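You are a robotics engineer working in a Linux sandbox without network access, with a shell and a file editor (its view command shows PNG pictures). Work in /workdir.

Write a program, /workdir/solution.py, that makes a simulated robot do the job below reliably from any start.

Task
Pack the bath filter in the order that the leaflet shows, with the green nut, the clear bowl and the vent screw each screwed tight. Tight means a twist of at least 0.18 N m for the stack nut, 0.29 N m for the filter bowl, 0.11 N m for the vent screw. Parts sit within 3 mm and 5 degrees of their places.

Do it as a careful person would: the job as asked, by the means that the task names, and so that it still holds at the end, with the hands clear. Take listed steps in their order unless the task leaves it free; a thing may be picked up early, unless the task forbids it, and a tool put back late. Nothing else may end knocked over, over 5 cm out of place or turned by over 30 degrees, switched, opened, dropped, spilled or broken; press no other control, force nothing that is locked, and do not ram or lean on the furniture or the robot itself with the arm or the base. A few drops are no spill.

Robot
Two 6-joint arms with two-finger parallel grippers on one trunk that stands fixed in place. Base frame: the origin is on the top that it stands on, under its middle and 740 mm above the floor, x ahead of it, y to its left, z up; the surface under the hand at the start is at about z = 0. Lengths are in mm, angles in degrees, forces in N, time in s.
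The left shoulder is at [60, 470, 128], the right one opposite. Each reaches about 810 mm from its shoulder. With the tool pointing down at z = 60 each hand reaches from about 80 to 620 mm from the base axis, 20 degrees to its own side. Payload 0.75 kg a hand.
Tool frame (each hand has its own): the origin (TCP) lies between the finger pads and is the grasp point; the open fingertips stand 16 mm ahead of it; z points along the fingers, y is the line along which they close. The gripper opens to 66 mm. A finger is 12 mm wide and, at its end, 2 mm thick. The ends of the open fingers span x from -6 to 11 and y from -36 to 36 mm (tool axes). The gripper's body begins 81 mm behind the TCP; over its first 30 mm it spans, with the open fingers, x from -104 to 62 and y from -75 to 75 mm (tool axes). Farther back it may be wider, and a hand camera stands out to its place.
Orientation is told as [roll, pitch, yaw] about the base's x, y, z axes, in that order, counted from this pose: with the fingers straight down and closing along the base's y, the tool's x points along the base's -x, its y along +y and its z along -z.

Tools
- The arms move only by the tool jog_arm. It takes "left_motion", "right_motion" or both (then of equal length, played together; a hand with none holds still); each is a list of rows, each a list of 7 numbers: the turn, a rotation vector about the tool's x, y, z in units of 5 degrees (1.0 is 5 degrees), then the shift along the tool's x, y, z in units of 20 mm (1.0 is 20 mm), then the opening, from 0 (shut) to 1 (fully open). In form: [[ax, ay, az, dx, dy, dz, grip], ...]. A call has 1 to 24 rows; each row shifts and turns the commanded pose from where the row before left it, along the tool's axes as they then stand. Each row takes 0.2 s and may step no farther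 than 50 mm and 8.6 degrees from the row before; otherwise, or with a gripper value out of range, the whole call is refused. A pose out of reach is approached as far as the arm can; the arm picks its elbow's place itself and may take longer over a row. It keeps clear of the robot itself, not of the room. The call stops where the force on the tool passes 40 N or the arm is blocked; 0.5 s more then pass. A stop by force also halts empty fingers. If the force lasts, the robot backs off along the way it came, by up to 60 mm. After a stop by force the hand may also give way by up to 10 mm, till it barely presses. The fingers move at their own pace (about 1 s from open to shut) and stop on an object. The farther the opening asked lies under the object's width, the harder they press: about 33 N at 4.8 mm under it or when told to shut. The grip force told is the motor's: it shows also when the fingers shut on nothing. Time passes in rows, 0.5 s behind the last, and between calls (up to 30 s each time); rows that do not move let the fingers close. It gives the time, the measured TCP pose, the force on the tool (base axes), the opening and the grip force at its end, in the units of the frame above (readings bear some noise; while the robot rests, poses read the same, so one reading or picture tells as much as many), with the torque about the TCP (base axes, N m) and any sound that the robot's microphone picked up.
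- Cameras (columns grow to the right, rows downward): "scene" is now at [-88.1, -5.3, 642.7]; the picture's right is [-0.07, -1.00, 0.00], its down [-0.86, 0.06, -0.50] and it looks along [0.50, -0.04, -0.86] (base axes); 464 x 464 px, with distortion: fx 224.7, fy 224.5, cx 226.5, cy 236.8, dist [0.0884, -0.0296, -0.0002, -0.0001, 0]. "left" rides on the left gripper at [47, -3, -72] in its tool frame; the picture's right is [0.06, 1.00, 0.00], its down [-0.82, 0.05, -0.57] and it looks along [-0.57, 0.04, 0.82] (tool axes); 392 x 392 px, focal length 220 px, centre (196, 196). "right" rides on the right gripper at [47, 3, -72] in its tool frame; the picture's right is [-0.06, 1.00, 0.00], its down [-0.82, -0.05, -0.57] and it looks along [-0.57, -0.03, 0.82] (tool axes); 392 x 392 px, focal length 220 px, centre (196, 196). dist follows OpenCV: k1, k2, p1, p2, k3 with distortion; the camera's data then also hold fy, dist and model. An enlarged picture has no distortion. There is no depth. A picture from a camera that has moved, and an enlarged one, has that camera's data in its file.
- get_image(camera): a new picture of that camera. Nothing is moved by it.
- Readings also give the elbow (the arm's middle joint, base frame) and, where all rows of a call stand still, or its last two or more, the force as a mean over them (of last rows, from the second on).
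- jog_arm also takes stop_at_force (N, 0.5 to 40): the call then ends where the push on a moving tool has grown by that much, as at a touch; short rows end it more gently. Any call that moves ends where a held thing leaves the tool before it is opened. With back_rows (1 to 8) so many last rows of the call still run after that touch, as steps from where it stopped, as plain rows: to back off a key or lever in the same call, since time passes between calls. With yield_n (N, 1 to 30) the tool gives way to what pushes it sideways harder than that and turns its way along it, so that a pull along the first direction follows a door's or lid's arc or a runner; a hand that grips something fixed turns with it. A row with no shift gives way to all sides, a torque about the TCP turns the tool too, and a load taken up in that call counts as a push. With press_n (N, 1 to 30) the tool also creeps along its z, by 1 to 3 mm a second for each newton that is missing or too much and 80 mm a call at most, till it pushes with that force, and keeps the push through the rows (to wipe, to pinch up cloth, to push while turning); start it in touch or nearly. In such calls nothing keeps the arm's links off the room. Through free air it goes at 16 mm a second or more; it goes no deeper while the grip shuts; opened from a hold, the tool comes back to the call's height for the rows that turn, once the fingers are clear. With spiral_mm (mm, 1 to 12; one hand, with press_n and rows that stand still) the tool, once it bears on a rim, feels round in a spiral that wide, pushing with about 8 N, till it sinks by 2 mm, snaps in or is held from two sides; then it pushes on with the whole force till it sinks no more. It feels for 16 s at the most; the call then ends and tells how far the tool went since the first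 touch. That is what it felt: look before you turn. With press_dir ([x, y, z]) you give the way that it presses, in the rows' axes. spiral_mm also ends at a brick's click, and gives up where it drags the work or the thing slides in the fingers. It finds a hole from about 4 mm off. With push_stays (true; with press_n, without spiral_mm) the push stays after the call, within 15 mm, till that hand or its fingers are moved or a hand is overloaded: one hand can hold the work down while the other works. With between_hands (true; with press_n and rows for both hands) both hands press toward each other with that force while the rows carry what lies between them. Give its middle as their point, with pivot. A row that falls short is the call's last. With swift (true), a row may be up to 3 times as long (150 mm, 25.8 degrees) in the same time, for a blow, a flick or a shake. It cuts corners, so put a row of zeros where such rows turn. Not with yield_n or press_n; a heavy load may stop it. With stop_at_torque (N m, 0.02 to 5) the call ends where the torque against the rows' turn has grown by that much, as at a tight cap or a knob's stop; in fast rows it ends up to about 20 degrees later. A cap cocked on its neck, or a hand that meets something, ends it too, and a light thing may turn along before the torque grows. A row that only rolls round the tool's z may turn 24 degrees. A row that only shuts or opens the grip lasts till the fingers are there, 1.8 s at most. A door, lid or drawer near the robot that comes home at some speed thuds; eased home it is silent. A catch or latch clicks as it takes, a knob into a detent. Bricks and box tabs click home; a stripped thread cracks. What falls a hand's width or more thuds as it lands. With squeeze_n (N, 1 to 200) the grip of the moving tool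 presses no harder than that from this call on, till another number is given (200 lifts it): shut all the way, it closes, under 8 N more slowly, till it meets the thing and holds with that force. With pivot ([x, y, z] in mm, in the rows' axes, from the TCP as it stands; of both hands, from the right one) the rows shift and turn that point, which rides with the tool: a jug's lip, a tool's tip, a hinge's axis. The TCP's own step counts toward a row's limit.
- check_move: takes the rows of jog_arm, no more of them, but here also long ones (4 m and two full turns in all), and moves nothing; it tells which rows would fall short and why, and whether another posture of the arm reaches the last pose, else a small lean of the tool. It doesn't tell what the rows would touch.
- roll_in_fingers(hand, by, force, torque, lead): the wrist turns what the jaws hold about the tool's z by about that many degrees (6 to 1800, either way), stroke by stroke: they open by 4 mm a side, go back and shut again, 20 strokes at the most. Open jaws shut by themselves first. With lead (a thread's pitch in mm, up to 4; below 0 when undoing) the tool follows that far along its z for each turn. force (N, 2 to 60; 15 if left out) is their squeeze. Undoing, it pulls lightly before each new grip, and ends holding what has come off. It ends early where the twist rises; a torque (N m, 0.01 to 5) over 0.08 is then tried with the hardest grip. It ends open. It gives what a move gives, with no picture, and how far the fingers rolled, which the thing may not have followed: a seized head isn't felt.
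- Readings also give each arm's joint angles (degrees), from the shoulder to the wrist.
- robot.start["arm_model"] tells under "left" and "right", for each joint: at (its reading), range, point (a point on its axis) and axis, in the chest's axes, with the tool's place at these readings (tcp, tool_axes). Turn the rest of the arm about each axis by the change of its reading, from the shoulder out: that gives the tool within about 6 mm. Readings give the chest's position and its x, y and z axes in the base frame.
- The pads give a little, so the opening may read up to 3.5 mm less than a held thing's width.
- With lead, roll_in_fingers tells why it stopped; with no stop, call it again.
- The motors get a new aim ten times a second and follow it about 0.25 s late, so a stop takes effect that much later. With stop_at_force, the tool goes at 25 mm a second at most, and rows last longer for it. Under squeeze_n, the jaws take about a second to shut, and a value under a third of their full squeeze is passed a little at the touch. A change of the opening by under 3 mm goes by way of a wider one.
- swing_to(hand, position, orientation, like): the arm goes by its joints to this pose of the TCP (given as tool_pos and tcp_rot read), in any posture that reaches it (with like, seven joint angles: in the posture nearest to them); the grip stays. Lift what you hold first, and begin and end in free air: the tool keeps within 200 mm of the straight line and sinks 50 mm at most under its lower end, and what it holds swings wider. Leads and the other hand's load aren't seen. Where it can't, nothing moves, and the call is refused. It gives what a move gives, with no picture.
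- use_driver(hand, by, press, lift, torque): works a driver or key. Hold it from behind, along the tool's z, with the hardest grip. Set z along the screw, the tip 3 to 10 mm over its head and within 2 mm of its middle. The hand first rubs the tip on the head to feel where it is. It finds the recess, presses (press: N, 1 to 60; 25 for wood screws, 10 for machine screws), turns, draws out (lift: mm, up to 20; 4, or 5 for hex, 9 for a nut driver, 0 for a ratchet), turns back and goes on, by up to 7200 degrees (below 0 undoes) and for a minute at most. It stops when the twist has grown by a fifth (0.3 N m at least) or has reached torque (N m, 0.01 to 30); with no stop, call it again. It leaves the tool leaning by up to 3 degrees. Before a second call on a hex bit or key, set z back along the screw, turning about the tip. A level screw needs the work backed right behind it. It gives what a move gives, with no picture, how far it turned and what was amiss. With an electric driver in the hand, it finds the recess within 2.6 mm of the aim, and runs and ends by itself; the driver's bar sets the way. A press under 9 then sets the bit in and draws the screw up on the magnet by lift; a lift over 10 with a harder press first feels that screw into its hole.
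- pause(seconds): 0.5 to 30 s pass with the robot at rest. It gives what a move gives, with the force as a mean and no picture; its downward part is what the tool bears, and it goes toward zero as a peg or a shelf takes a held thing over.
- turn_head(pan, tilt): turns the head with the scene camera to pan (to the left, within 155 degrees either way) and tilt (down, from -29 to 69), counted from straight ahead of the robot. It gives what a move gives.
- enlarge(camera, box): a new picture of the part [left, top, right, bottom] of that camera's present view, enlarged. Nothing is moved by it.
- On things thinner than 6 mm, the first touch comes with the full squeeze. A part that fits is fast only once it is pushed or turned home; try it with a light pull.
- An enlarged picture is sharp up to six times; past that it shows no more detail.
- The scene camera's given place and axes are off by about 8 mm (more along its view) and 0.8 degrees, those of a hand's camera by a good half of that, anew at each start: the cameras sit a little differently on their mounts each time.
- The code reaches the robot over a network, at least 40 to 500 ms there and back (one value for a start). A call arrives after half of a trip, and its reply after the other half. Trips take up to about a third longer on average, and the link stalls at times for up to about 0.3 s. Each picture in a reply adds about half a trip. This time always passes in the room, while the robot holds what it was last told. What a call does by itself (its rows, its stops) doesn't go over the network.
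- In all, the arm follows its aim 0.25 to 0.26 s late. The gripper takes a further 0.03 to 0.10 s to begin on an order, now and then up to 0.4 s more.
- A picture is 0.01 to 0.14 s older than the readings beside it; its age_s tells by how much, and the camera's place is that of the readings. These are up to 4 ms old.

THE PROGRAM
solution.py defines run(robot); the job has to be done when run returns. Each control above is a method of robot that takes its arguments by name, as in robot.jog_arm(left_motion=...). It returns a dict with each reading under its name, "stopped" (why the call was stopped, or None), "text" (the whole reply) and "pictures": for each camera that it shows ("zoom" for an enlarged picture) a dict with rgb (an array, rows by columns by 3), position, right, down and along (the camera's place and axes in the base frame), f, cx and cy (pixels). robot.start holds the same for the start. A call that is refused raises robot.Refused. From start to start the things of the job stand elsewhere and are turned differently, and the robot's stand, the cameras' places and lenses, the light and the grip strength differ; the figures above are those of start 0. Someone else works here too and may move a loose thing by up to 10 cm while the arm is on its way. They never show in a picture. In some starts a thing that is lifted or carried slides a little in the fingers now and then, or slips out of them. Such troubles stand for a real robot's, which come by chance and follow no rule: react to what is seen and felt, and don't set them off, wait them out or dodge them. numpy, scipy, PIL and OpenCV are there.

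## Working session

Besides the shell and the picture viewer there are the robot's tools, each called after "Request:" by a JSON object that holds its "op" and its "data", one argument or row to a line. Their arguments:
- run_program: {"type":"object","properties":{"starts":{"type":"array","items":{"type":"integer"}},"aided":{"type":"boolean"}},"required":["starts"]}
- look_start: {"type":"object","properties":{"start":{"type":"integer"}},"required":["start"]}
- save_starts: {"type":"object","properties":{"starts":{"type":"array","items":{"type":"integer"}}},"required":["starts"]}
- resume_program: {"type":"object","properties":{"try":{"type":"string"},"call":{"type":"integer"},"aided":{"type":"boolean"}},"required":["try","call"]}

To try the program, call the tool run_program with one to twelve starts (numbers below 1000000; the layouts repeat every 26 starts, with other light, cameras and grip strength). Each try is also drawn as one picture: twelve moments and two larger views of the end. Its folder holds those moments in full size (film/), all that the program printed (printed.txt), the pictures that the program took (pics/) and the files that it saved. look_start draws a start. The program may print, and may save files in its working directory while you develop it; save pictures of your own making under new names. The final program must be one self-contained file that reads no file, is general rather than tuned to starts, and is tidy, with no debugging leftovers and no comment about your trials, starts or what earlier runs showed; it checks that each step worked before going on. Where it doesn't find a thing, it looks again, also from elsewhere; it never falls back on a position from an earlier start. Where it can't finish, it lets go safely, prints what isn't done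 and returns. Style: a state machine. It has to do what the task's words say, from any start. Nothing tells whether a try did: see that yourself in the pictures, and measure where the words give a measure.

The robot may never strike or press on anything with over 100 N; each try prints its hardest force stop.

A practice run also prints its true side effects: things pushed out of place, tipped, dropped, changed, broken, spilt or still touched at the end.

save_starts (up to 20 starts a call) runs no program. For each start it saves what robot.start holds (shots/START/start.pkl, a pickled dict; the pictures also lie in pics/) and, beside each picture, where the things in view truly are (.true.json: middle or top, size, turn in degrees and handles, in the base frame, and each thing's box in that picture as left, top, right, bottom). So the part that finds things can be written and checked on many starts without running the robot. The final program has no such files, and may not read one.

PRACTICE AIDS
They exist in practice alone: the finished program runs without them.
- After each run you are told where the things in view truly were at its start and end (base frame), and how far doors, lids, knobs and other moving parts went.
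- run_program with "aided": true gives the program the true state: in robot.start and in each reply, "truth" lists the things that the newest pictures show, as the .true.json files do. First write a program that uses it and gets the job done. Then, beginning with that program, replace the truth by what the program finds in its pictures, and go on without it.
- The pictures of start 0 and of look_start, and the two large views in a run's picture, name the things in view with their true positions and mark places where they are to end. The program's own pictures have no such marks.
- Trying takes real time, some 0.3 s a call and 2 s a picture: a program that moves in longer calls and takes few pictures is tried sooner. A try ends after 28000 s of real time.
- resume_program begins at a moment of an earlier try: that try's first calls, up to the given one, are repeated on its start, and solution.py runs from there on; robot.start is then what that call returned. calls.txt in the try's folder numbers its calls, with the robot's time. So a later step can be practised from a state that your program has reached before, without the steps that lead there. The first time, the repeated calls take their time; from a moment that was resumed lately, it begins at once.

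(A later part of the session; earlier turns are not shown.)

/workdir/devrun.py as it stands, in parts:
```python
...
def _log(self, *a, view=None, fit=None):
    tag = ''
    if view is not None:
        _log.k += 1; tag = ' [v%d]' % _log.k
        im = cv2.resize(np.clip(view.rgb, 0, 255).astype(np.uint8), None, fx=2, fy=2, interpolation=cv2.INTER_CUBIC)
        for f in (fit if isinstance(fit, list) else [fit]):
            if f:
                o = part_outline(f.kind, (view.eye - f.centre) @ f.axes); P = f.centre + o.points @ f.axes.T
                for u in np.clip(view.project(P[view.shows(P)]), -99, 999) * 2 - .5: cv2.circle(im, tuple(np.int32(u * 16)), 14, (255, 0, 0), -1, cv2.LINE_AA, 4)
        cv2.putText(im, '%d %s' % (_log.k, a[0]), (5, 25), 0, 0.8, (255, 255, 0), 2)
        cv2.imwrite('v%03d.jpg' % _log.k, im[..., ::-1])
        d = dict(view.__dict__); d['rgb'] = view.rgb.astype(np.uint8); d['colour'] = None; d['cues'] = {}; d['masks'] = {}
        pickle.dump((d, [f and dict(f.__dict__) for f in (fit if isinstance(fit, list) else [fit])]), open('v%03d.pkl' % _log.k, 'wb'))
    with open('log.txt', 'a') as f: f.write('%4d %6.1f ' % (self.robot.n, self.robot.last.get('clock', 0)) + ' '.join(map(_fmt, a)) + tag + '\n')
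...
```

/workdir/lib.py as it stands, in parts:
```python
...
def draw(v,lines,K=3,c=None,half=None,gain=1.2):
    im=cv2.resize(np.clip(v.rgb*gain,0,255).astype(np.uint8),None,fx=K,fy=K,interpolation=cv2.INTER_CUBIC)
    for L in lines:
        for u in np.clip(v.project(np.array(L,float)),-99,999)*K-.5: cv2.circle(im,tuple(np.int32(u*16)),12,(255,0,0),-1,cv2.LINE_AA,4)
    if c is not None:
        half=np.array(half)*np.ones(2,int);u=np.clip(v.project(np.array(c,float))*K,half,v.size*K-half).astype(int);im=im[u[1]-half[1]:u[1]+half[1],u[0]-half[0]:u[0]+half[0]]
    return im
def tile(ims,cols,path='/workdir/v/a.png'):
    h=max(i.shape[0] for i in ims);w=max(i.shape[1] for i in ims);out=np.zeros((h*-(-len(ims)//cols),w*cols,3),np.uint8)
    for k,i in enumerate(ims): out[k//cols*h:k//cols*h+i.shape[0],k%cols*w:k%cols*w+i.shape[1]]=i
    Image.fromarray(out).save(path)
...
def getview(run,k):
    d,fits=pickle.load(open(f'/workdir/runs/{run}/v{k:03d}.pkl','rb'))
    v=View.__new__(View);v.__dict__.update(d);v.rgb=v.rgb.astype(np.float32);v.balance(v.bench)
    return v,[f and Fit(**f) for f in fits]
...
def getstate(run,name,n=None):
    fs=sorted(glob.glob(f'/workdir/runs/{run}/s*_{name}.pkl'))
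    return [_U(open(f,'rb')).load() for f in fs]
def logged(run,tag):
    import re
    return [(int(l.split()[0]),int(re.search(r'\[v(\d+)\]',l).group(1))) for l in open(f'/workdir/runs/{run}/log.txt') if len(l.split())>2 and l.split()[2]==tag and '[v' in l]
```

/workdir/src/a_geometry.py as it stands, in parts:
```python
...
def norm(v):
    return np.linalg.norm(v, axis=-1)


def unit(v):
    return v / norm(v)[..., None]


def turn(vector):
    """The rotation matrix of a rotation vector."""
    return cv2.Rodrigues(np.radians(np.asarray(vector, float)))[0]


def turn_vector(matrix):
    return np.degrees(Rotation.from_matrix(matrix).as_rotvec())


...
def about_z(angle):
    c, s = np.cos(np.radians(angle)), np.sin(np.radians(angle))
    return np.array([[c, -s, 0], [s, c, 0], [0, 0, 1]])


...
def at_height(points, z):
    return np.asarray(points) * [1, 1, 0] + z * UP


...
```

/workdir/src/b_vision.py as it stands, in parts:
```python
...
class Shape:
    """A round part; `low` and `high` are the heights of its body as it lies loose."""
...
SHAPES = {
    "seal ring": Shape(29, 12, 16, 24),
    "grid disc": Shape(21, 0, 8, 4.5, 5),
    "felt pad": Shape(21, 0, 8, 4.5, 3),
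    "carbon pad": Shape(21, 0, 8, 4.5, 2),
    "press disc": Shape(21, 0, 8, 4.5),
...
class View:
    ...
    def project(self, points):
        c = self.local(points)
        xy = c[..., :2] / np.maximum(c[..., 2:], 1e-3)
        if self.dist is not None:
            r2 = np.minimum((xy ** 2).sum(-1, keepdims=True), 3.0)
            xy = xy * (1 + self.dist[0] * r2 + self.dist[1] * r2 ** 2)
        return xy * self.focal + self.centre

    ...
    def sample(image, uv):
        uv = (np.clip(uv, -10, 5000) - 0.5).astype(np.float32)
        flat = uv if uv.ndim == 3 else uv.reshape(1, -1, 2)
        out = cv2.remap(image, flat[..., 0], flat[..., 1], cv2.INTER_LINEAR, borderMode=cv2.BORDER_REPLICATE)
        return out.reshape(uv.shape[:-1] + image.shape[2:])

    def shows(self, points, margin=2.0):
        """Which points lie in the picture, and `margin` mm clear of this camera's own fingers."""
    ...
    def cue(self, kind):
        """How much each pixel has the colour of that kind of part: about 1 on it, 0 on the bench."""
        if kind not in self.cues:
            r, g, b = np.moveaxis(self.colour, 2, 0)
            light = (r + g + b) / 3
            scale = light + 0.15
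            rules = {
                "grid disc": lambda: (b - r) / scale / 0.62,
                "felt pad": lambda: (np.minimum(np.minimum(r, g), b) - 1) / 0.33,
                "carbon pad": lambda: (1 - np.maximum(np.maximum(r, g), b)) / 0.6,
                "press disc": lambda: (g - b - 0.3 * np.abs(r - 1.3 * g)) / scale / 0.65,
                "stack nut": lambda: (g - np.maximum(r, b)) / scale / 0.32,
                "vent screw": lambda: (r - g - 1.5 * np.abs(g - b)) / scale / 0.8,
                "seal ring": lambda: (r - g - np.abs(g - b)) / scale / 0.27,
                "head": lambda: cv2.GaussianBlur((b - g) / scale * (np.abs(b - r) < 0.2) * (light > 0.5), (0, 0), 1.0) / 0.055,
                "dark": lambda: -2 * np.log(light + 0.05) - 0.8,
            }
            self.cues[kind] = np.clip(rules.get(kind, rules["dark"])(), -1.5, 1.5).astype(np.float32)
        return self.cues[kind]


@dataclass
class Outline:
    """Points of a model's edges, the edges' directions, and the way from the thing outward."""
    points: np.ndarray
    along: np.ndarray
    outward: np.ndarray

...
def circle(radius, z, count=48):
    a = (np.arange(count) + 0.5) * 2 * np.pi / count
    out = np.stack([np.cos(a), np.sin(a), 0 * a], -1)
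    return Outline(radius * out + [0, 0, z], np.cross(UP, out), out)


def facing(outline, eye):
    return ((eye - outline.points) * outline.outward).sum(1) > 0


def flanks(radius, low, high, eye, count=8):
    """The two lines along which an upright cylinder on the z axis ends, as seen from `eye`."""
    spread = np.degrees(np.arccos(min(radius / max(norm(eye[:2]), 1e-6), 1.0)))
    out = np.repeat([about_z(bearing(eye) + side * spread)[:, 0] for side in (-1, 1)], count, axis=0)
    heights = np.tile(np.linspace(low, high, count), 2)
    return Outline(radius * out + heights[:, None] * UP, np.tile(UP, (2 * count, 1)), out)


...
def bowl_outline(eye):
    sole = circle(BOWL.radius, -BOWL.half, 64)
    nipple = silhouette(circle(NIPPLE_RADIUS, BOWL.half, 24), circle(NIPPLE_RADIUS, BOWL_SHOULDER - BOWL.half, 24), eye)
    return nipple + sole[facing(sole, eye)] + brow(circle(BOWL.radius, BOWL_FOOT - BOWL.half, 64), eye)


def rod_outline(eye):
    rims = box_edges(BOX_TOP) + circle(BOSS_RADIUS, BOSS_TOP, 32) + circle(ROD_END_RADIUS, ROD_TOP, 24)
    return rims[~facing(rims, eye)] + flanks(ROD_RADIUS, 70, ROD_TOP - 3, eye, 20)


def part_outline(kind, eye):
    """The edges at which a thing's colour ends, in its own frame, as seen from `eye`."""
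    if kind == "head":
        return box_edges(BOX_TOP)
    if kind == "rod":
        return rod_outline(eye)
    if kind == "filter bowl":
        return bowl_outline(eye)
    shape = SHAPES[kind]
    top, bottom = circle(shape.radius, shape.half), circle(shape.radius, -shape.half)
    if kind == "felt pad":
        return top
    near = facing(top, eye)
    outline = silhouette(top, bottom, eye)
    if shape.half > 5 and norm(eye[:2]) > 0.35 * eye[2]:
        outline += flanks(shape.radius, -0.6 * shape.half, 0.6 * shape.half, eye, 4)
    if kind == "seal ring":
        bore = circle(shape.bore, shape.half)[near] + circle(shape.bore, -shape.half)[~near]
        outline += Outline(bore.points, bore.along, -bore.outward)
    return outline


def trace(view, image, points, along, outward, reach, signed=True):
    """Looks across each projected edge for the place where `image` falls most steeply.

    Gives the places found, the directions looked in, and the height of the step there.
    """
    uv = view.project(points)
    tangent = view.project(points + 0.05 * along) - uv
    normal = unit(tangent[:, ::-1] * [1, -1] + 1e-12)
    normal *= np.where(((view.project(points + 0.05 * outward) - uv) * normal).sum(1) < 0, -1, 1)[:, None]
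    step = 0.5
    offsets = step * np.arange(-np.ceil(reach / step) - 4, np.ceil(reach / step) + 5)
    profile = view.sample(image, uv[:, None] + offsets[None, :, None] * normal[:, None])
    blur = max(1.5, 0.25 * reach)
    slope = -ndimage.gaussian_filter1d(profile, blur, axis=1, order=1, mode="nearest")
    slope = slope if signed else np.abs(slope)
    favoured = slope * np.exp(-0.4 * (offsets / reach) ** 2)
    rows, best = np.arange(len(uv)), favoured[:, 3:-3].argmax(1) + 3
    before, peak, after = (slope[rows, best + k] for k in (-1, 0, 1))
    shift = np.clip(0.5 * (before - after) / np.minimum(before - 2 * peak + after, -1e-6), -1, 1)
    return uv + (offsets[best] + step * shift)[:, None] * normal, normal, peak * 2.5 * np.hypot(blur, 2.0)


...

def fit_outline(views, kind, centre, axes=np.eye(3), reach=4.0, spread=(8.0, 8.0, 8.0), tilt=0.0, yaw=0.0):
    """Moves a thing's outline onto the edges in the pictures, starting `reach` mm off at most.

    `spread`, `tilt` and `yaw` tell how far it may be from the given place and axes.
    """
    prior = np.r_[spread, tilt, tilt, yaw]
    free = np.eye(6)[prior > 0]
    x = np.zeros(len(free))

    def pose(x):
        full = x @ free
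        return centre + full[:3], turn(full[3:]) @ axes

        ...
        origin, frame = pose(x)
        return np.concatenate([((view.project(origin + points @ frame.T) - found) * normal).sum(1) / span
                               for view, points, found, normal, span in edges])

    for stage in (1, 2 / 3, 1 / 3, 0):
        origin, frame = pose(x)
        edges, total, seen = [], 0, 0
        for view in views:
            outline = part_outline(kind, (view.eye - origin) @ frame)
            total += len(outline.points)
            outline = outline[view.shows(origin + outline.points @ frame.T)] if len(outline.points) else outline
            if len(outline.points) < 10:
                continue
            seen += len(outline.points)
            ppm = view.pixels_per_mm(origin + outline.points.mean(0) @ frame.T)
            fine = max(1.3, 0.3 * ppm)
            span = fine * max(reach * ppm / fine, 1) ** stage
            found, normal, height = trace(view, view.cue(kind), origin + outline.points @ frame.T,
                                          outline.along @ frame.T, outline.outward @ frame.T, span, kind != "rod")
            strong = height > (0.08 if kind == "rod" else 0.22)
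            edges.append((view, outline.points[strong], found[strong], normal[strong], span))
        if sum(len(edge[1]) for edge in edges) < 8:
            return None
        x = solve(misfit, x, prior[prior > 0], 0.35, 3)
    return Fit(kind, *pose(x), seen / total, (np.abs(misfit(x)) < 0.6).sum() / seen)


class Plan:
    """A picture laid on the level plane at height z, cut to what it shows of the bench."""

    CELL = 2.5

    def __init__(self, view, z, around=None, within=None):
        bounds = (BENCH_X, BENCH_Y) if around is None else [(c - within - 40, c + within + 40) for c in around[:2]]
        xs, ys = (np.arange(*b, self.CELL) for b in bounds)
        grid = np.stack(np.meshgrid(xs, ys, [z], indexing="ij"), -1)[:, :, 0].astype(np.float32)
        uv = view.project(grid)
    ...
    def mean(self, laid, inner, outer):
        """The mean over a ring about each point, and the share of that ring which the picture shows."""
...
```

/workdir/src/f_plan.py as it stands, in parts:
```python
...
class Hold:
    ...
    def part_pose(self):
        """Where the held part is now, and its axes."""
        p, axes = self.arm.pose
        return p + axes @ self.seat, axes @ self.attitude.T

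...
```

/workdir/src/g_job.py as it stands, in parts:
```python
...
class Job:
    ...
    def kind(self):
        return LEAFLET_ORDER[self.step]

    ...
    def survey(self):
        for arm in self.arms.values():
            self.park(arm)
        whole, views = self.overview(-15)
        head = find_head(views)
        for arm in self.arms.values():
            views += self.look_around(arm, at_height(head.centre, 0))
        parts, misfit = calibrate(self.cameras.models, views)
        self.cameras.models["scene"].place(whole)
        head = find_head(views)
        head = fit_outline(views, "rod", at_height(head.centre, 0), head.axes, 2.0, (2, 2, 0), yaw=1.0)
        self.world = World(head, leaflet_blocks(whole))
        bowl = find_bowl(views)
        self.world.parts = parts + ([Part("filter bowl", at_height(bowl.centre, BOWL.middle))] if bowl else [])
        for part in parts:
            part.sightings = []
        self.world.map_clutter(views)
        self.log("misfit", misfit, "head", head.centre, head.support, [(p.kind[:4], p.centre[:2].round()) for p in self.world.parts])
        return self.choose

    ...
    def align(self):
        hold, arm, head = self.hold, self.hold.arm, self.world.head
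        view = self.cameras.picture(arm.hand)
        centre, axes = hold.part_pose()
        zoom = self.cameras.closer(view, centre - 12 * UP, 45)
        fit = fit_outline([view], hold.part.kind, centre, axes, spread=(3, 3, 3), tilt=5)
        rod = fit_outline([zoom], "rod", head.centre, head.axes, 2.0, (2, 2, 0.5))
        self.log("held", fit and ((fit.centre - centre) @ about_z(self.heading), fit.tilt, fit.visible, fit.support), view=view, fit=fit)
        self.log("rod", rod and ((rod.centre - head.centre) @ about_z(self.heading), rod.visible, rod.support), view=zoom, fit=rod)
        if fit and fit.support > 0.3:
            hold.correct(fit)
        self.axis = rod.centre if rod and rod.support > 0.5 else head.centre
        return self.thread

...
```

View /workdir/v/a.png

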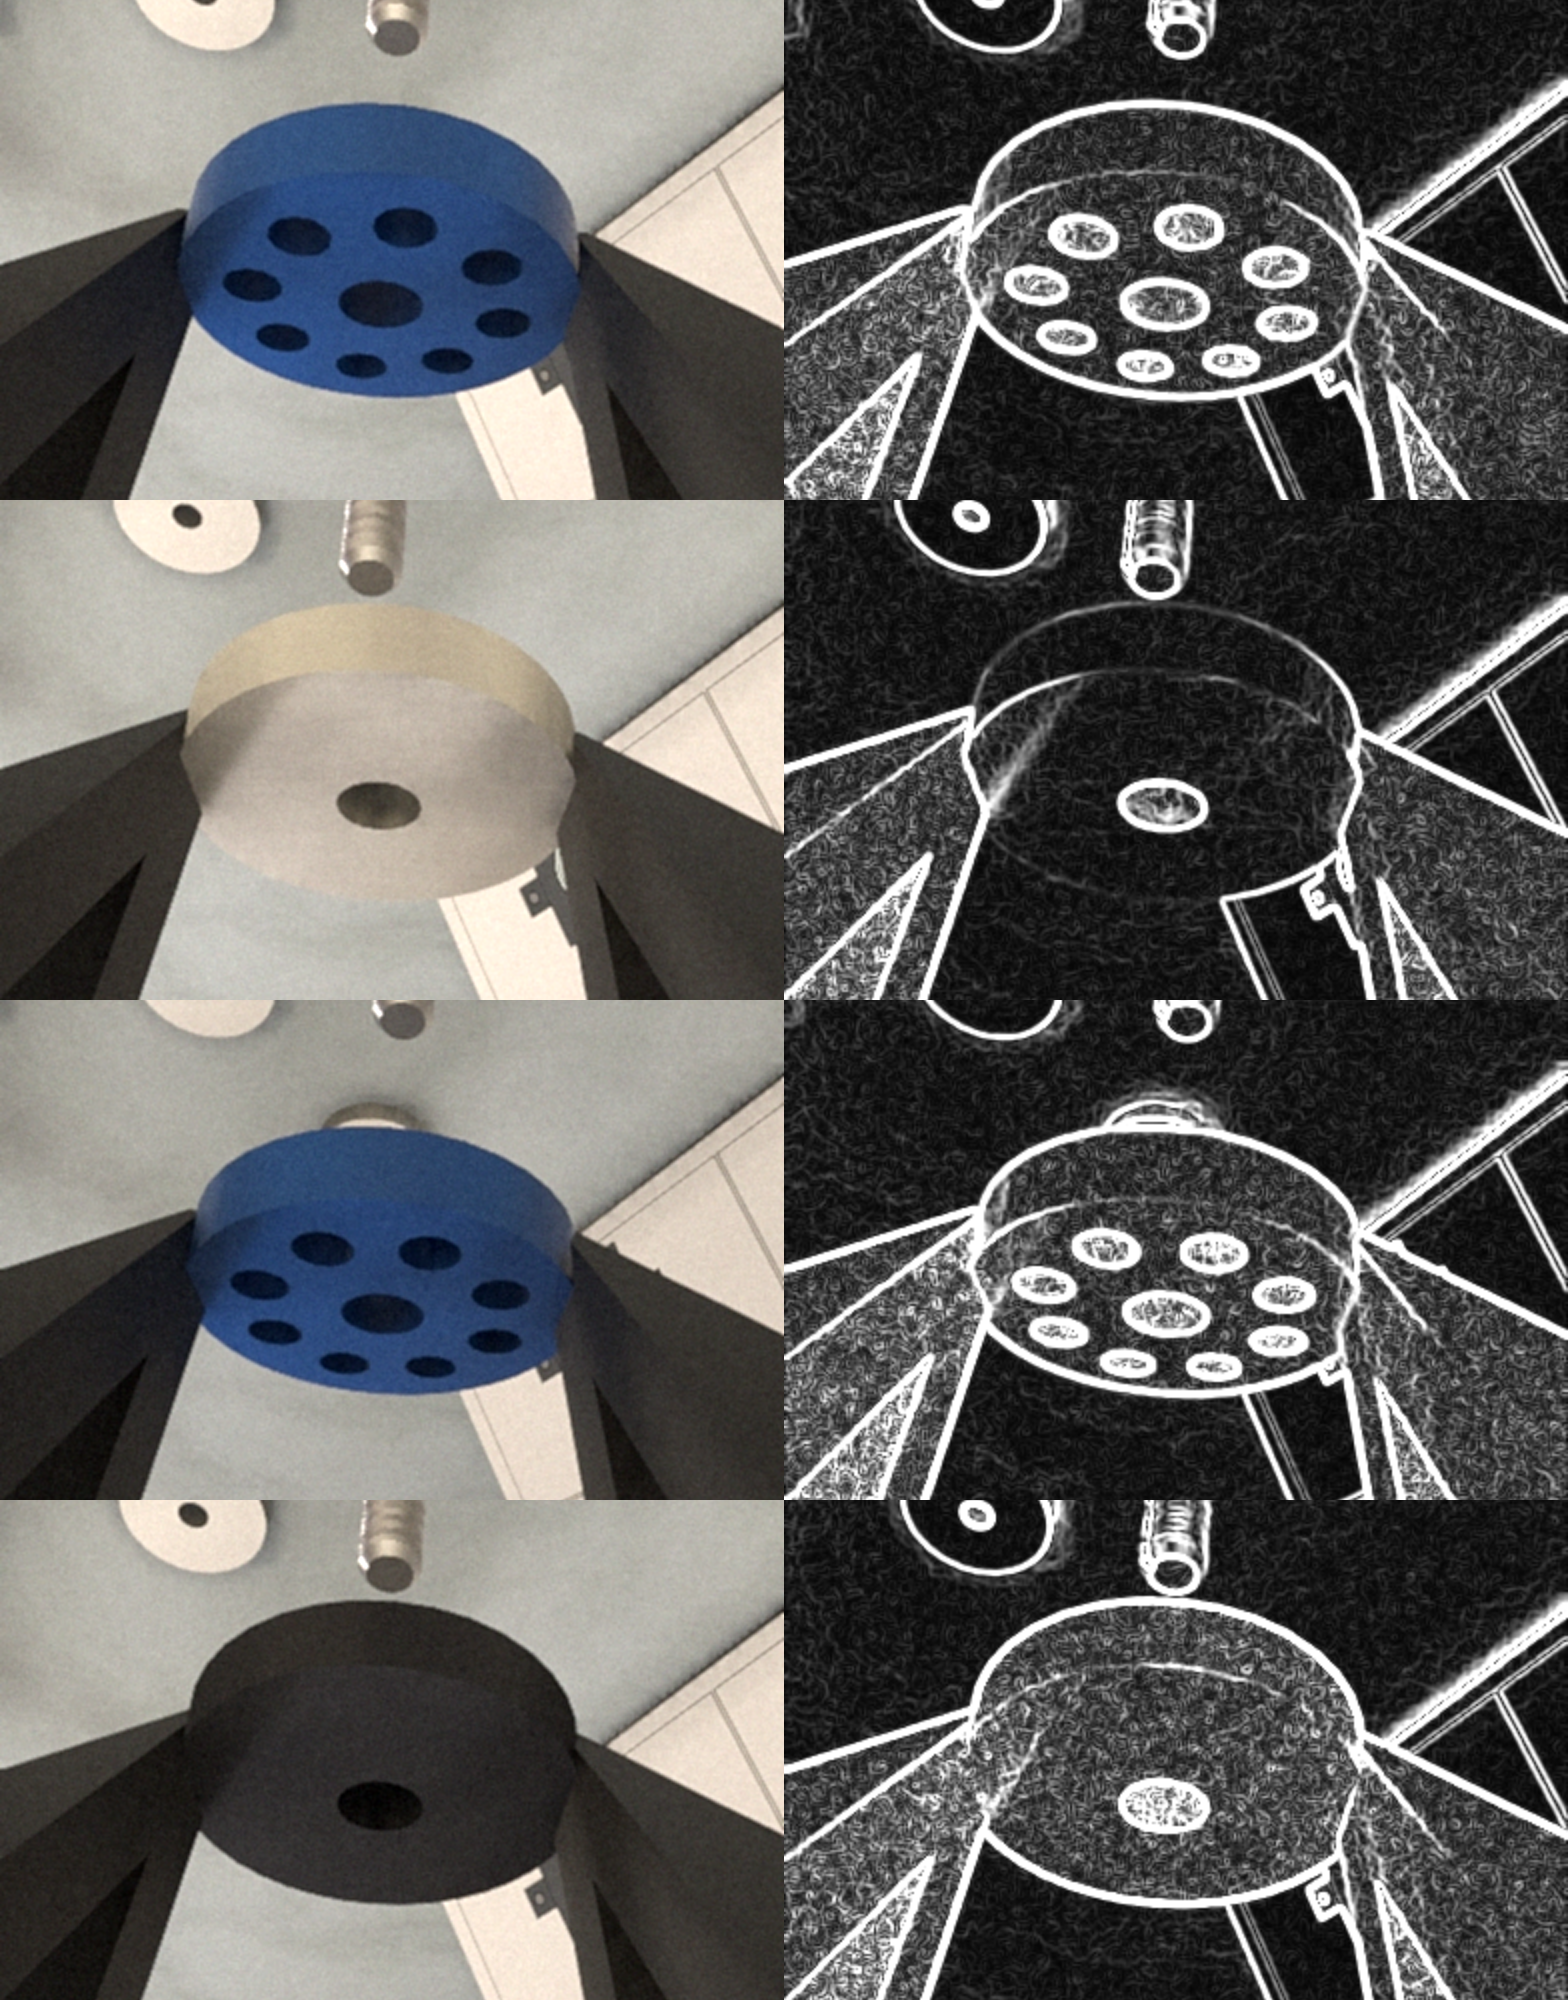

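```bash
cd /workdir && python3 - <<'E'
p='/workdir/src/b_vision.py';s=open(p).read()
s=s.replace('''                "dark": lambda: -2 * np.log(light + 0.05) - 0.8,
            }
            self.cues[kind] = np.clip(rules.get(kind, rules["dark"])(), -1.5, 1.5).astype(np.float32)
        return self.cues[kind]
''','''                "dark": lambda: -2 * np.log(light + 0.05) - 0.8,
            }
            self.cues[kind] = np.clip(rules.get(kind, rules["dark"])(), -1.5, 1.5).astype(np.float32)
        return self.cues[kind]

    def shades(self):
        """Brightness and hue in three channels, for edges that have no known colour."""
        if "shades" not in self.cues:
            r, g, b = np.moveaxis(np.log(self.colour + 0.2), 2, 0)
            self.cues["shades"] = np.dstack([2 * (r + g + b) / 3, 4 * (r - b), 3 * (r + b - 2 * g)])
        return self.cues["shades"]
''')
s=s.replace('''def trace(view, image, points, along, outward, reach, signed=True):
    """Looks across each projected edge for the place where `image` falls most steeply.
''','''def rims(kind, eye):
    """All edges that a close picture shows of a part that is held clear of the bench."""
    if kind == "rod":
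        return rod_outline(eye)
    shape = SHAPES[kind]
    top, bottom = circle(shape.radius, shape.half), circle(shape.radius, -shape.half)
    outline = top[np.abs(top.outward @ unit(at_height(eye, 0))) > 0.1] + bottom[facing(bottom, eye)]
    if kind == "seal ring":
        return outline + circle(shape.bore, shape.half) + circle(shape.bore, -shape.half)[~facing(top, eye)]
    if shape.half > 5:
        outline += flanks(shape.radius, -0.6 * shape.half, 0.6 * shape.half, eye, 4)
    return outline + circle(shape.bore, shape.half, 28) if shape.bore else outline


def trace(view, image, points, along, outward, reach):
    """Looks across each projected edge for the place where `image` falls, or its channels change, most steeply.
''')
s=s.replace("slope = slope if signed else np.abs(slope)","slope = slope if image.ndim == 2 else norm(slope)")
s=s.replace('''    if kind == "rod":
        return rod_outline(eye)
    if kind == "filter bowl":
        return bowl_outline(eye)
''','''    if kind == "filter bowl":
        return bowl_outline(eye)
''')
s=s.replace('''spread=(8.0, 8.0, 8.0), tilt=0.0, yaw=0.0):
    """Moves a thing's outline onto the edges in the pictures, starting `reach` mm off at most.

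    `spread`, `tilt` and `yaw` tell how far it may be from the given place and axes.
''','''spread=(8.0, 8.0, 8.0), tilt=0.0, yaw=0.0, by_colour=True):
    """Moves a thing's outline onto the edges in the pictures, starting `reach` mm off at most.

    `spread`, `tilt` and `yaw` tell how far it may be from the given place and axes.
    It goes by the edge of the thing's own colour, or else by all its rims.
''')
s=s.replace('''            outline = part_outline(kind, (view.eye - origin) @ frame)
            total += len(outline.points)
            outline = outline[view.shows(origin + outline.points @ frame.T)] if len(outline.points) else outline
''','''            outline = (part_outline if by_colour else rims)(kind, (view.eye - origin) @ frame)
            total += len(outline.points)
            outline = outline[view.shows(origin + outline.points @ frame.T, 2 if by_colour else -1)]
''')
s=s.replace('''            found, normal, height = trace(view, view.cue(kind), origin + outline.points @ frame.T,
                                          outline.along @ frame.T, outline.outward @ frame.T, span, kind != "rod")
            strong = height > (0.08 if kind == "rod" else 0.22)
''','''            found, normal, height = trace(view, view.cue(kind) if by_colour else view.shades(), origin + outline.points @ frame.T,
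                                          outline.along @ frame.T, outline.outward @ frame.T, span)
            strong = height > (0.22 if by_colour else 0.08)
''')
s=s.replace('''class Plan:
''','''def fit_held(view, kind, centre, axes):
    """How a part lies between the fingers, which it may have slid and swung in."""
    pinch = view.tool[1][:, 1]
    ray = unit(centre - view.eye)
    steps = np.meshgrid(np.arange(-1.5, 1.6, 0.75), np.arange(-10, 10.1, 0.8), (-4.0, 0.0, 4.0))
    shifts = np.stack(steps, -1).reshape(-1, 1, 3) @ np.array([pinch, np.cross(ray, pinch), ray])
    best = -np.inf, None, None
    for swing in np.arange(-21, 22, 3.0):
        frame = turn(swing * pinch) @ axes
        outline = rims(kind, (view.eye - centre) @ frame)
        points, out = centre + outline.points @ frame.T + shifts, 0.8 * outline.outward @ frame.T
        inner, outer = (view.sample(view.shades(), view.project(points + side * out)) for side in (-1, 1))
        match = np.sqrt(np.minimum(norm(inner - outer), 0.5)).mean(1)
        best = max(best, (match.max(), centre + shifts[match.argmax(), 0], frame), key=lambda option: option[0])
    return fit_outline([view], kind, *best[1:], reach=1.5, spread=(3.0, 3.0, 3.0), tilt=4.0, by_colour=False)


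class Plan:
''')
open(p,'w').write(s)
p='/workdir/src/g_job.py';s=open(p).read()
s=s.replace("2.0, (2, 2, 0), yaw=1.0)","2.0, (2, 2, 0), yaw=1.0, by_colour=False)").replace("2.0, (2, 2, 0.5))","2.0, (2, 2, 0.5), by_colour=False)")
s=s.replace("fit = fit_outline([view], hold.part.kind, centre, axes, spread=(3, 3, 3), tilt=5)","fit = fit_held(zoom, hold.part.kind, centre, axes)")
s=s.replace('''fit.tilt, fit.visible, fit.support), view=view, fit=fit)
        self.log("rod", rod and ((rod.centre - head.centre) @ about_z(self.heading), rod.visible, rod.support), view=zoom, fit=rod)''','''fit.tilt, fit.visible, fit.support))
        self.log("rod", rod and ((rod.centre - head.centre) @ about_z(self.heading), rod.visible, rod.support), view=zoom, fit=[rod, fit])''')
open(p,'w').write(s)
p='/workdir/devrun.py';s=open(p).read()
s=s.replace("o = part_outline(f.kind, (view.eye - f.centre) @ f.axes)","o = (rims if a[0] == 'rod' else part_outline)(f.kind, (view.eye - f.centre) @ f.axes)").replace("view.shows(P)","view.shows(P, -1)")
open(p,'w').write(s)
E
cat > t11.py <<'E'
exec(open('lib.py').read())
ims=[]
for run in sys.argv[1:]:
  st=getstate(run,'align')
  for (job,_,n),(c,k) in zip(st,logged(run,'rod')):
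    v,f=getview(run,k);centre,axes=job.hold.part_pose();H=about_z(job.heading);head=job.world.head
    t=time.time();f=fit_held(v,job.kind,centre,axes);t=time.time()-t
    r=fit_outline([v],'rod',head.centre,head.axes,2.0,(2,2,.5),by_colour=False)
    print(run,k,job.kind[:4],(f.centre-centre)@H,turn_vector(f.axes@axes.T)@H,'%.2f %.2f'%(f.support,t),'rod',(r.centre-head.centre)@H,'%.2f'%r.support)
    ims.append(draw(v,[x.centre+rims(x.kind,(v.eye-x.centre)@x.axes).points@x.axes.T for x in (f,r)],K=2)[::1,::1])
tile([cv2.resize(i,(620,620),interpolation=cv2.INTER_AREA) for i in ims],3)
E
python3 t11.py 019_start2 019_start0
```

```text
019_start2 3 seal [-0.06 -0.09 -1.68] [-1.11  0.62 -0.  ] 0.48 0.18 rod [-0.27  0.07 -0.06] 0.56
019_start2 7 grid [ 0.57 -0.61 -1.09] [ 0.03  2.15 -0.  ] 0.90 0.11 rod [ 0.07 -0.15 -0.44] 0.73
019_start2 11 felt [ 0.48 -0.23 -0.54] [0.11 0.94 0.  ] 0.94 0.09 rod [-0.16  0.21 -0.38] 0.75
019_start2 15 grid [ 2.43 -0.05 -1.14] [0.57 6.07 0.04] 0.87 0.12 rod [ 0.11  0.24 -0.71] 0.61
019_start2 19 carb [ 0.05 -0.28 -0.45] [ 0.01 -0.04  0.  ] 0.85 0.12 rod [-0.63  0.26 -0.21] 0.63
019_start0 3 seal [-0.55 -0.15  0.2 ] [ 1.13 -0.16  0.  ] 0.49 0.18 rod [-0.5  -0.05  0.75] 0.62
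```

View /workdir/v/a.png

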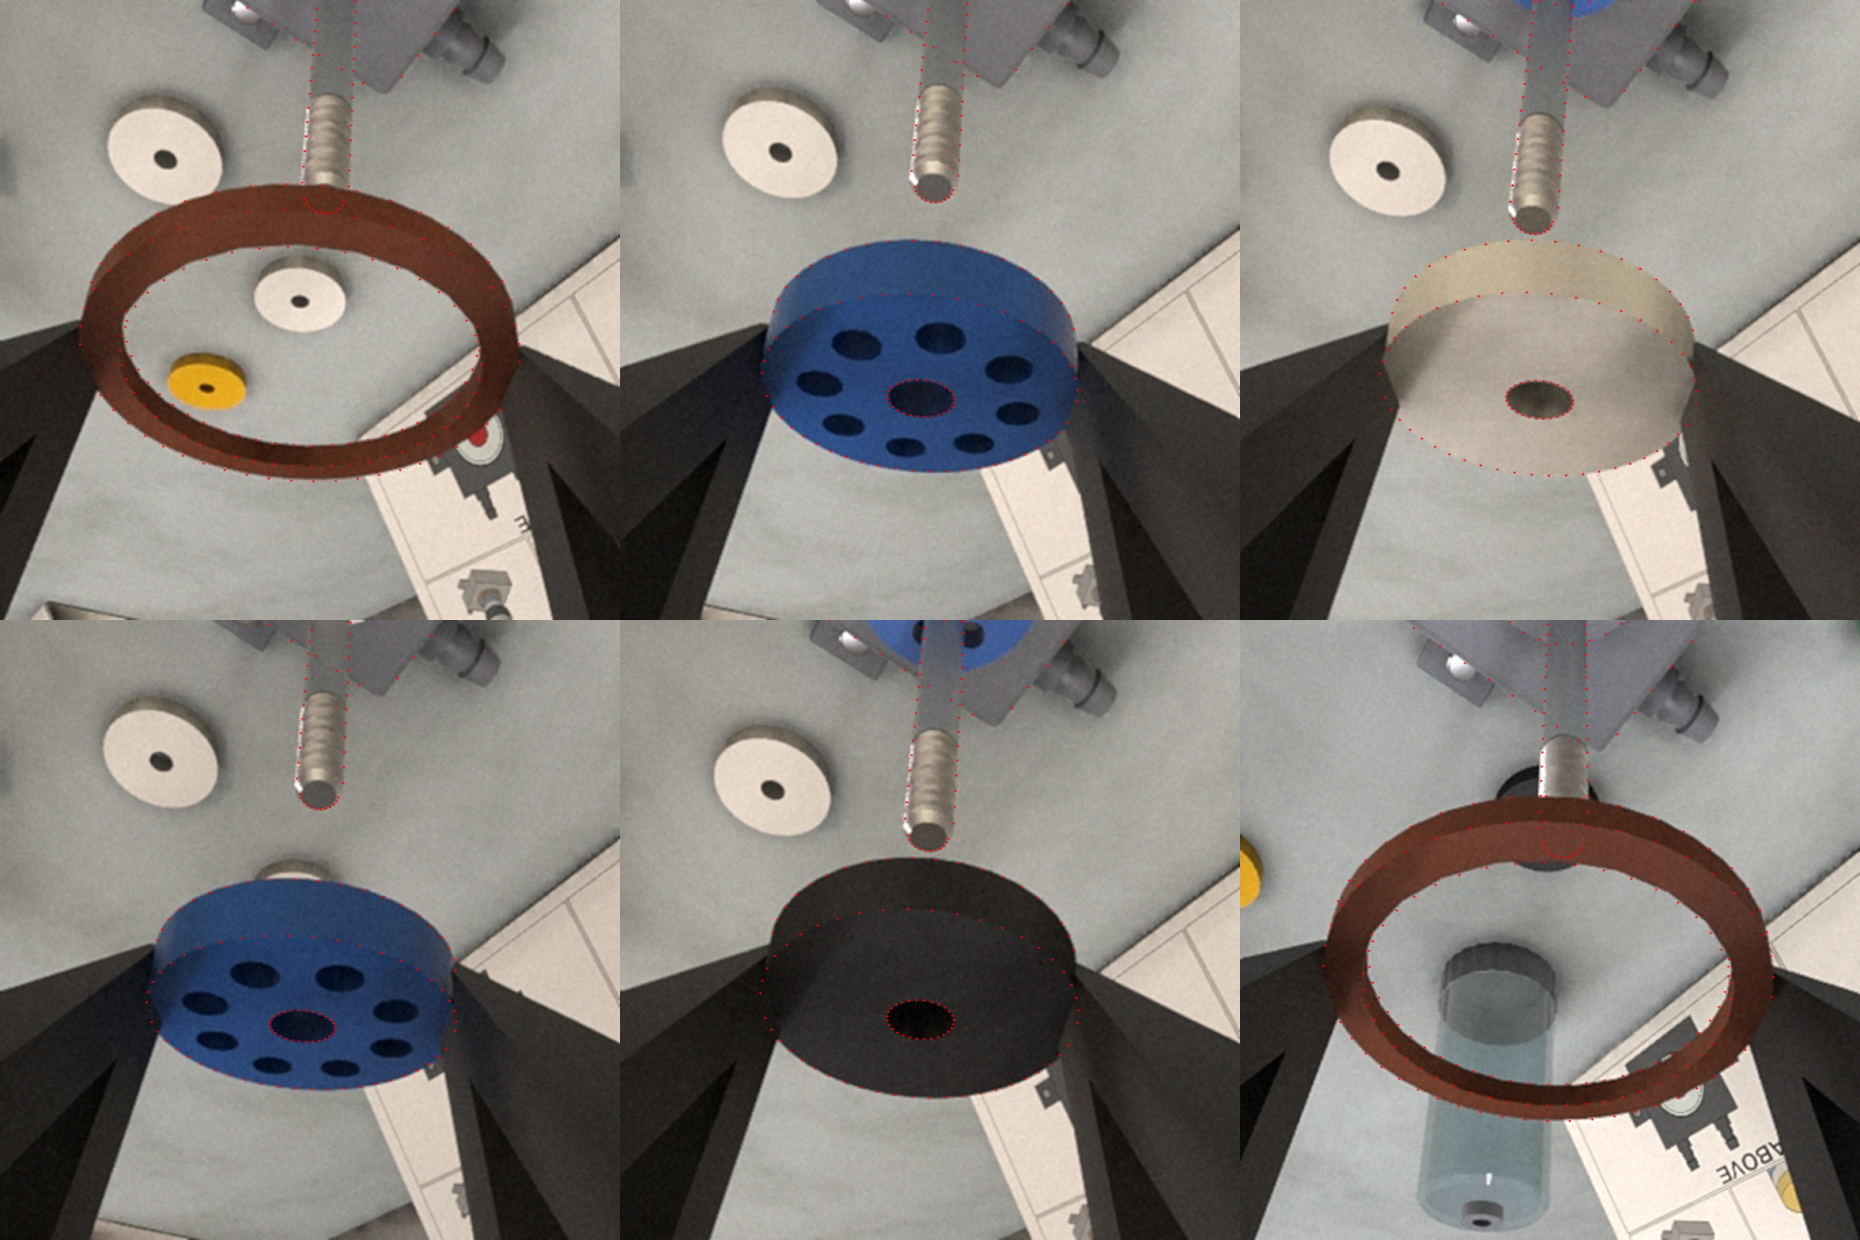

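```bash
cd /workdir && cat > t12.py <<'E'
exec(open('lib.py').read())
D=[]
for run in ('019_start2','019_start0','014_start0'):
    job=getstate(run,'align')[0][0];v,_=getview(run,logged(run,'rod')[0][1]);D.append((job,v))
for R in (28.7,28.9):
  for b in (22.7,22.9,23.1,23.4):
    for h in (3.6,4,4.4):
        SHAPES['seal ring']=Shape(R,12,12+h,b)
        print(R,b,h,[round(float(fit_outline([v],'seal ring',*j.hold.part_pose(),reach=3,spread=(3,3,3),tilt=4,by_colour=False).support),2) for j,v in D])
E
python3 t12.py
```

```text
28.7 22.7 3.6 [0.37, 0.46, 0.32]
28.7 22.7 4 [0.46, 0.46, 0.3]
28.7 22.7 4.4 [0.43, 0.38, 0.25]
28.7 22.9 3.6 [0.46, 0.49, 0.35]
28.7 22.9 4 [0.46, 0.43, 0.44]
28.7 22.9 4.4 [0.42, 0.34, 0.37]
28.7 23.1 3.6 [0.42, 0.51, 0.35]
28.7 23.1 4 [0.37, 0.47, 0.35]
28.7 23.1 4.4 [0.42, 0.29, 0.37]
28.7 23.4 3.6 [0.46, 0.54, 0.42]
28.7 23.4 4 [0.41, 0.46, 0.37]
28.7 23.4 4.4 [0.32, 0.3, 0.39]
28.9 22.7 3.6 [0.38, 0.26, 0.32]
28.9 22.7 4 [0.51, 0.51, 0.29]
28.9 22.7 4.4 [0.45, 0.41, 0.21]
28.9 22.9 3.6 [0.4, 0.37, 0.29]
28.9 22.9 4 [0.46, 0.43, 0.42]
28.9 22.9 4.4 [0.44, 0.26, 0.27]
28.9 23.1 3.6 [0.43, 0.34, 0.34]
28.9 23.1 4 [0.41, 0.41, 0.33]
28.9 23.1 4.4 [0.45, 0.33, 0.31]
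28.9 23.4 3.6 [0.44, 0.48, 0.39]
28.9 23.4 4 [0.41, 0.45, 0.35]
28.9 23.4 4.4 [0.37, 0.29, 0.39]
```

```bash
cd /workdir && cat > t12.py <<'E'
exec(open('lib.py').read())
ims=[]
for run in ('019_start2','019_start0'):
    job=getstate(run,'align')[0][0];v,_=getview(run,logged(run,'rod')[0][1])
    f=fit_held(v,'seal ring',*job.hold.part_pose())
    g=np.arange(-32,32,0.07);X,Y=np.meshgrid(g,g);P=f.centre+np.stack([X,Y,0*X+2],-1)@(about_z(job.heading)@f.axes@about_z(0)).T if 0 else f.centre+np.stack([X,Y,0*X+2],-1)@f.axes.T
    im=np.clip(v.sample(v.rgb,v.project(P))*1.6,0,255).astype(np.uint8)
    for r in (24,29):
        for a in np.radians(np.arange(0,360,4)): cv2.circle(im,(int((r*np.cos(a)+32)/.07),int((r*np.sin(a)+32)/.07)),1,(0,255,0),-1)
    ims.append(im)
tile(ims,2)
E
python3 t12.py
```

```text
(no output)
```

View /workdir/v/a.png

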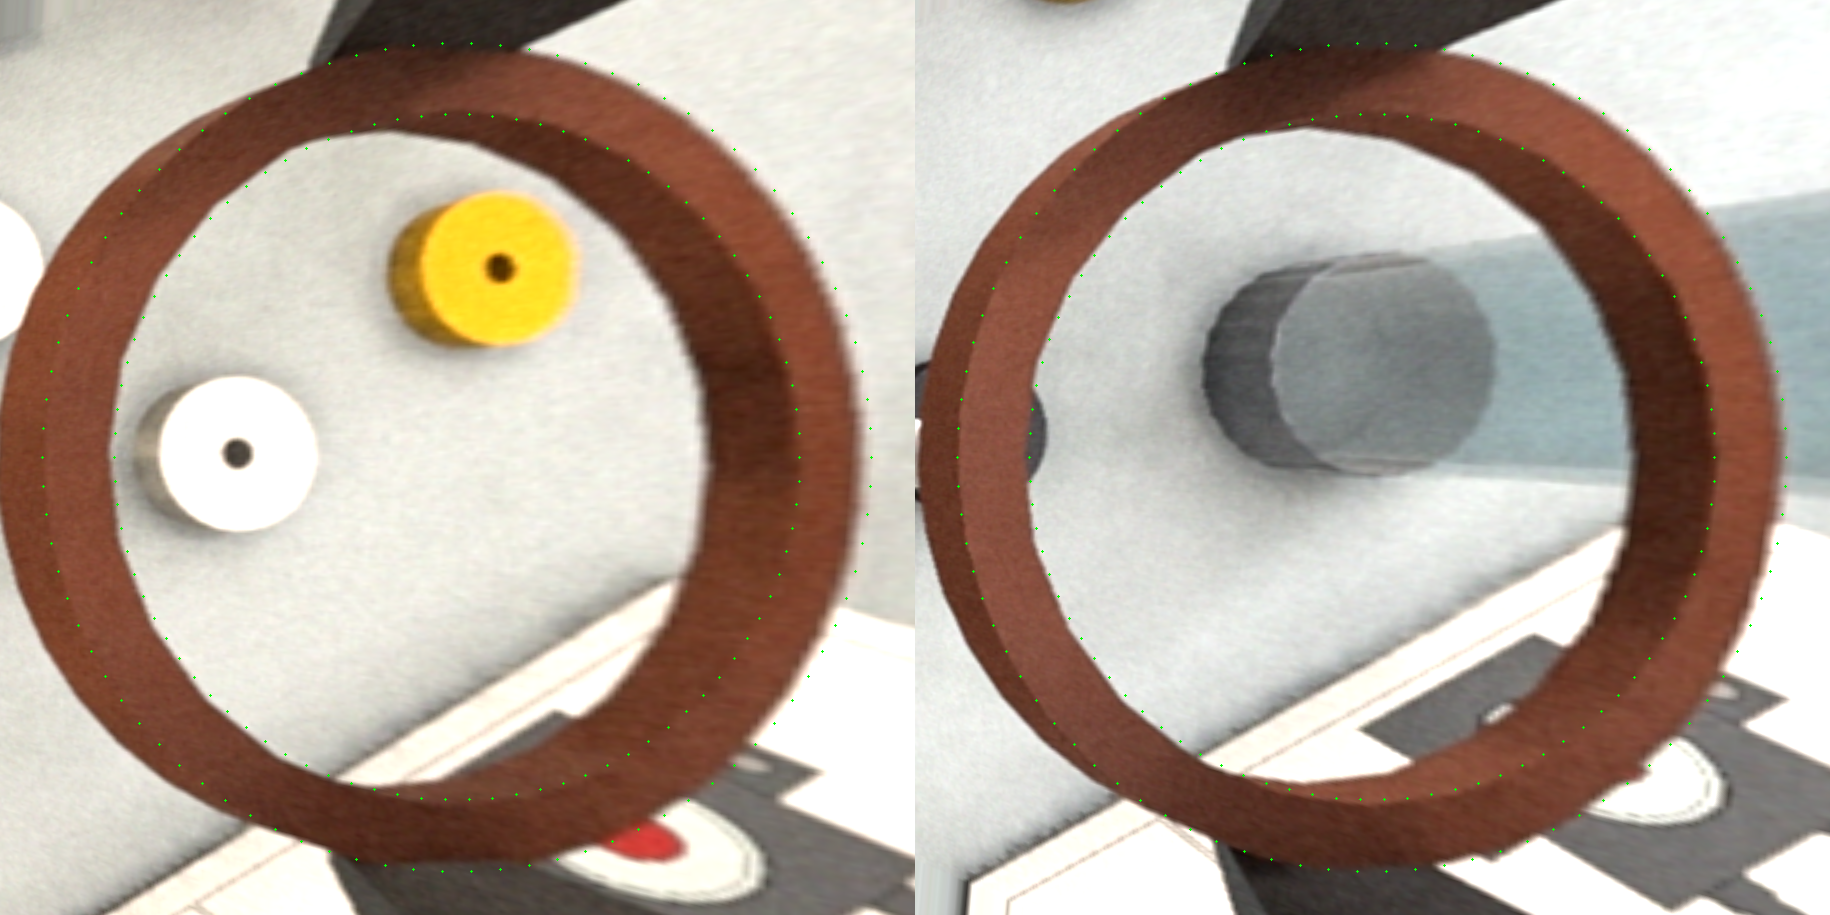

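```bash
cd /workdir && cat > t12.py <<'E'
exec(open('lib.py').read())
D=[]
for run in ('019_start2','019_start0','014_start0'):
    job=getstate(run,'align')[0][0];v,_=getview(run,logged(run,'rod')[0][1]);D.append((job,v))
for R in (28.2,28.5,28.8):
  for b in (23.8,24.0,24.2,24.5):
    for h in (3.6,4):
        SHAPES['seal ring']=Shape(R,12,12+h,b)
        fs=[fit_held(v,'seal ring',*j.hold.part_pose()) for j,v in D]
        print(R,b,h,[round(float(f.support),2) for f in fs],[(f.centre-j.hold.part_pose()[0])@about_z(j.heading) for f,(j,v) in zip(fs,D)])
E
python3 t12.py
```

```text
28.2 23.8 3.6 [0.88, 0.86, 0.88] [array([-2.16, -0.04, -0.17]), array([-2.35, -0.24,  1.63]), array([-1.36, -0.19,  4.07])]
28.2 23.8 4 [0.72, 0.74, 0.77] [array([-2.04, -0.04, -0.39]), array([-2.27, -0.22,  1.5 ]), array([-1.3 , -0.17,  3.91])]
28.2 24.0 3.6 [0.7, 0.73, 0.74] [array([-1.99, -0.05, -0.37]), array([-2.2 , -0.24,  1.41]), array([-1.16, -0.19,  3.8 ])]
28.2 24.0 4 [0.71, 0.71, 0.74] [array([-1.89, -0.07, -0.48]), array([-2.02, -0.22,  1.25]), array([-1.02, -0.22,  3.68])]
28.2 24.2 3.6 [0.62, 0.56, 0.61] [array([-1.95, -0.04, -0.48]), array([-2.14, -0.21,  1.27]), array([-1.16, -0.16,  3.73])]
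28.2 24.2 4 [0.63, 0.6, 0.6] [array([-1.63, -0.1 , -0.73]), array([-1.66, -0.2 ,  0.83]), array([-0.72, -0.23,  3.35])]
28.2 24.5 3.6 [0.5, 0.49, 0.46] [array([-1.88, -0.01, -0.64]), array([-1.81, -0.07,  0.85]), array([-0.52, -0.09,  2.98])]
28.2 24.5 4 [0.49, 0.47, 0.51] [array([-1.4 , -0.05, -0.99]), array([-1.2 , -0.12,  0.3 ]), array([-0.01, -0.18,  2.62])]
28.5 23.8 3.6 [0.85, 0.91, 0.91] [array([-1.54, -0.07, -0.61]), array([-1.9 , -0.2 ,  1.34]), array([-0.94, -0.13,  3.8 ])]
28.5 23.8 4 [0.54, 0.68, 0.67] [array([-1.37, -0.04, -0.85]), array([-1.77, -0.16,  1.1 ]), array([-0.81, -0.08,  3.56])]
28.5 24.0 3.6 [0.88, 0.9, 0.89] [array([-1.37, -0.07, -0.77]), array([-1.65, -0.2 ,  1.08]), array([-0.64, -0.16,  3.53])]
28.5 24.0 4 [0.74, 0.79, 0.78] [array([-1.22, -0.08, -1.  ]), array([-1.57, -0.19,  0.91]), array([-0.57, -0.14,  3.34])]
28.5 24.2 3.6 [0.7, 0.76, 0.76] [array([-1.17, -0.08, -0.98]), array([-1.44, -0.2 ,  0.79]), array([-0.4 , -0.16,  3.24])]
28.5 24.2 4 [0.71, 0.76, 0.78] [array([-1.07, -0.1 , -1.11]), array([-1.31, -0.19,  0.66]), array([-0.31, -0.18,  3.14])]
28.5 24.5 3.6 [0.6, 0.55, 0.57] [array([-1.13, -0.07, -1.11]), array([-1.4 , -0.16,  0.64]), array([-0.31, -0.13,  3.03])]
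28.5 24.5 4 [0.58, 0.56, 0.58] [array([-0.81, -0.13, -1.37]), array([-0.83, -0.16,  0.1 ]), array([ 0.2 , -0.19,  2.59])]
28.8 23.8 3.6 [0.56, 0.64, 0.6] [array([-0.84, -0.13, -1.04]), array([-1.21, -0.2 ,  0.86]), array([-0.42, -0.12,  3.53])]
28.8 23.8 4 [0.5, 0.44, 0.44] [array([-0.61, -0.08, -1.21]), array([-1.06, -0.18,  0.64]), array([-0.26, -0.1 ,  3.3 ])]
28.8 24.0 3.6 [0.8, 0.89, 0.86] [array([-0.76, -0.1 , -1.2 ]), array([-1.18, -0.17,  0.76]), array([-0.23, -0.09,  3.26])]
28.8 24.0 4 [0.46, 0.64, 0.66] [array([-0.61, -0.07, -1.39]), array([-1.02, -0.12,  0.51]), array([-0.07, -0.05,  3.03])]
28.8 24.2 3.6 [0.89, 0.91, 0.89] [array([-0.58, -0.11, -1.36]), array([-0.96, -0.17,  0.52]), array([ 0.06, -0.13,  3.  ])]
28.8 24.2 4 [0.72, 0.79, 0.76] [array([-0.4 , -0.12, -1.62]), array([-0.86, -0.15,  0.32]), array([ 0.17, -0.1 ,  2.78])]
28.8 24.5 3.6 [0.68, 0.71, 0.71] [array([-0.32, -0.13, -1.65]), array([-0.69, -0.17,  0.15]), array([ 0.39, -0.12,  2.61])]
28.8 24.5 4 [0.76, 0.74, 0.77] [array([-0.21, -0.16, -1.77]), array([-0.47, -0.16, -0.07]), array([ 0.56, -0.16,  2.43])]
```

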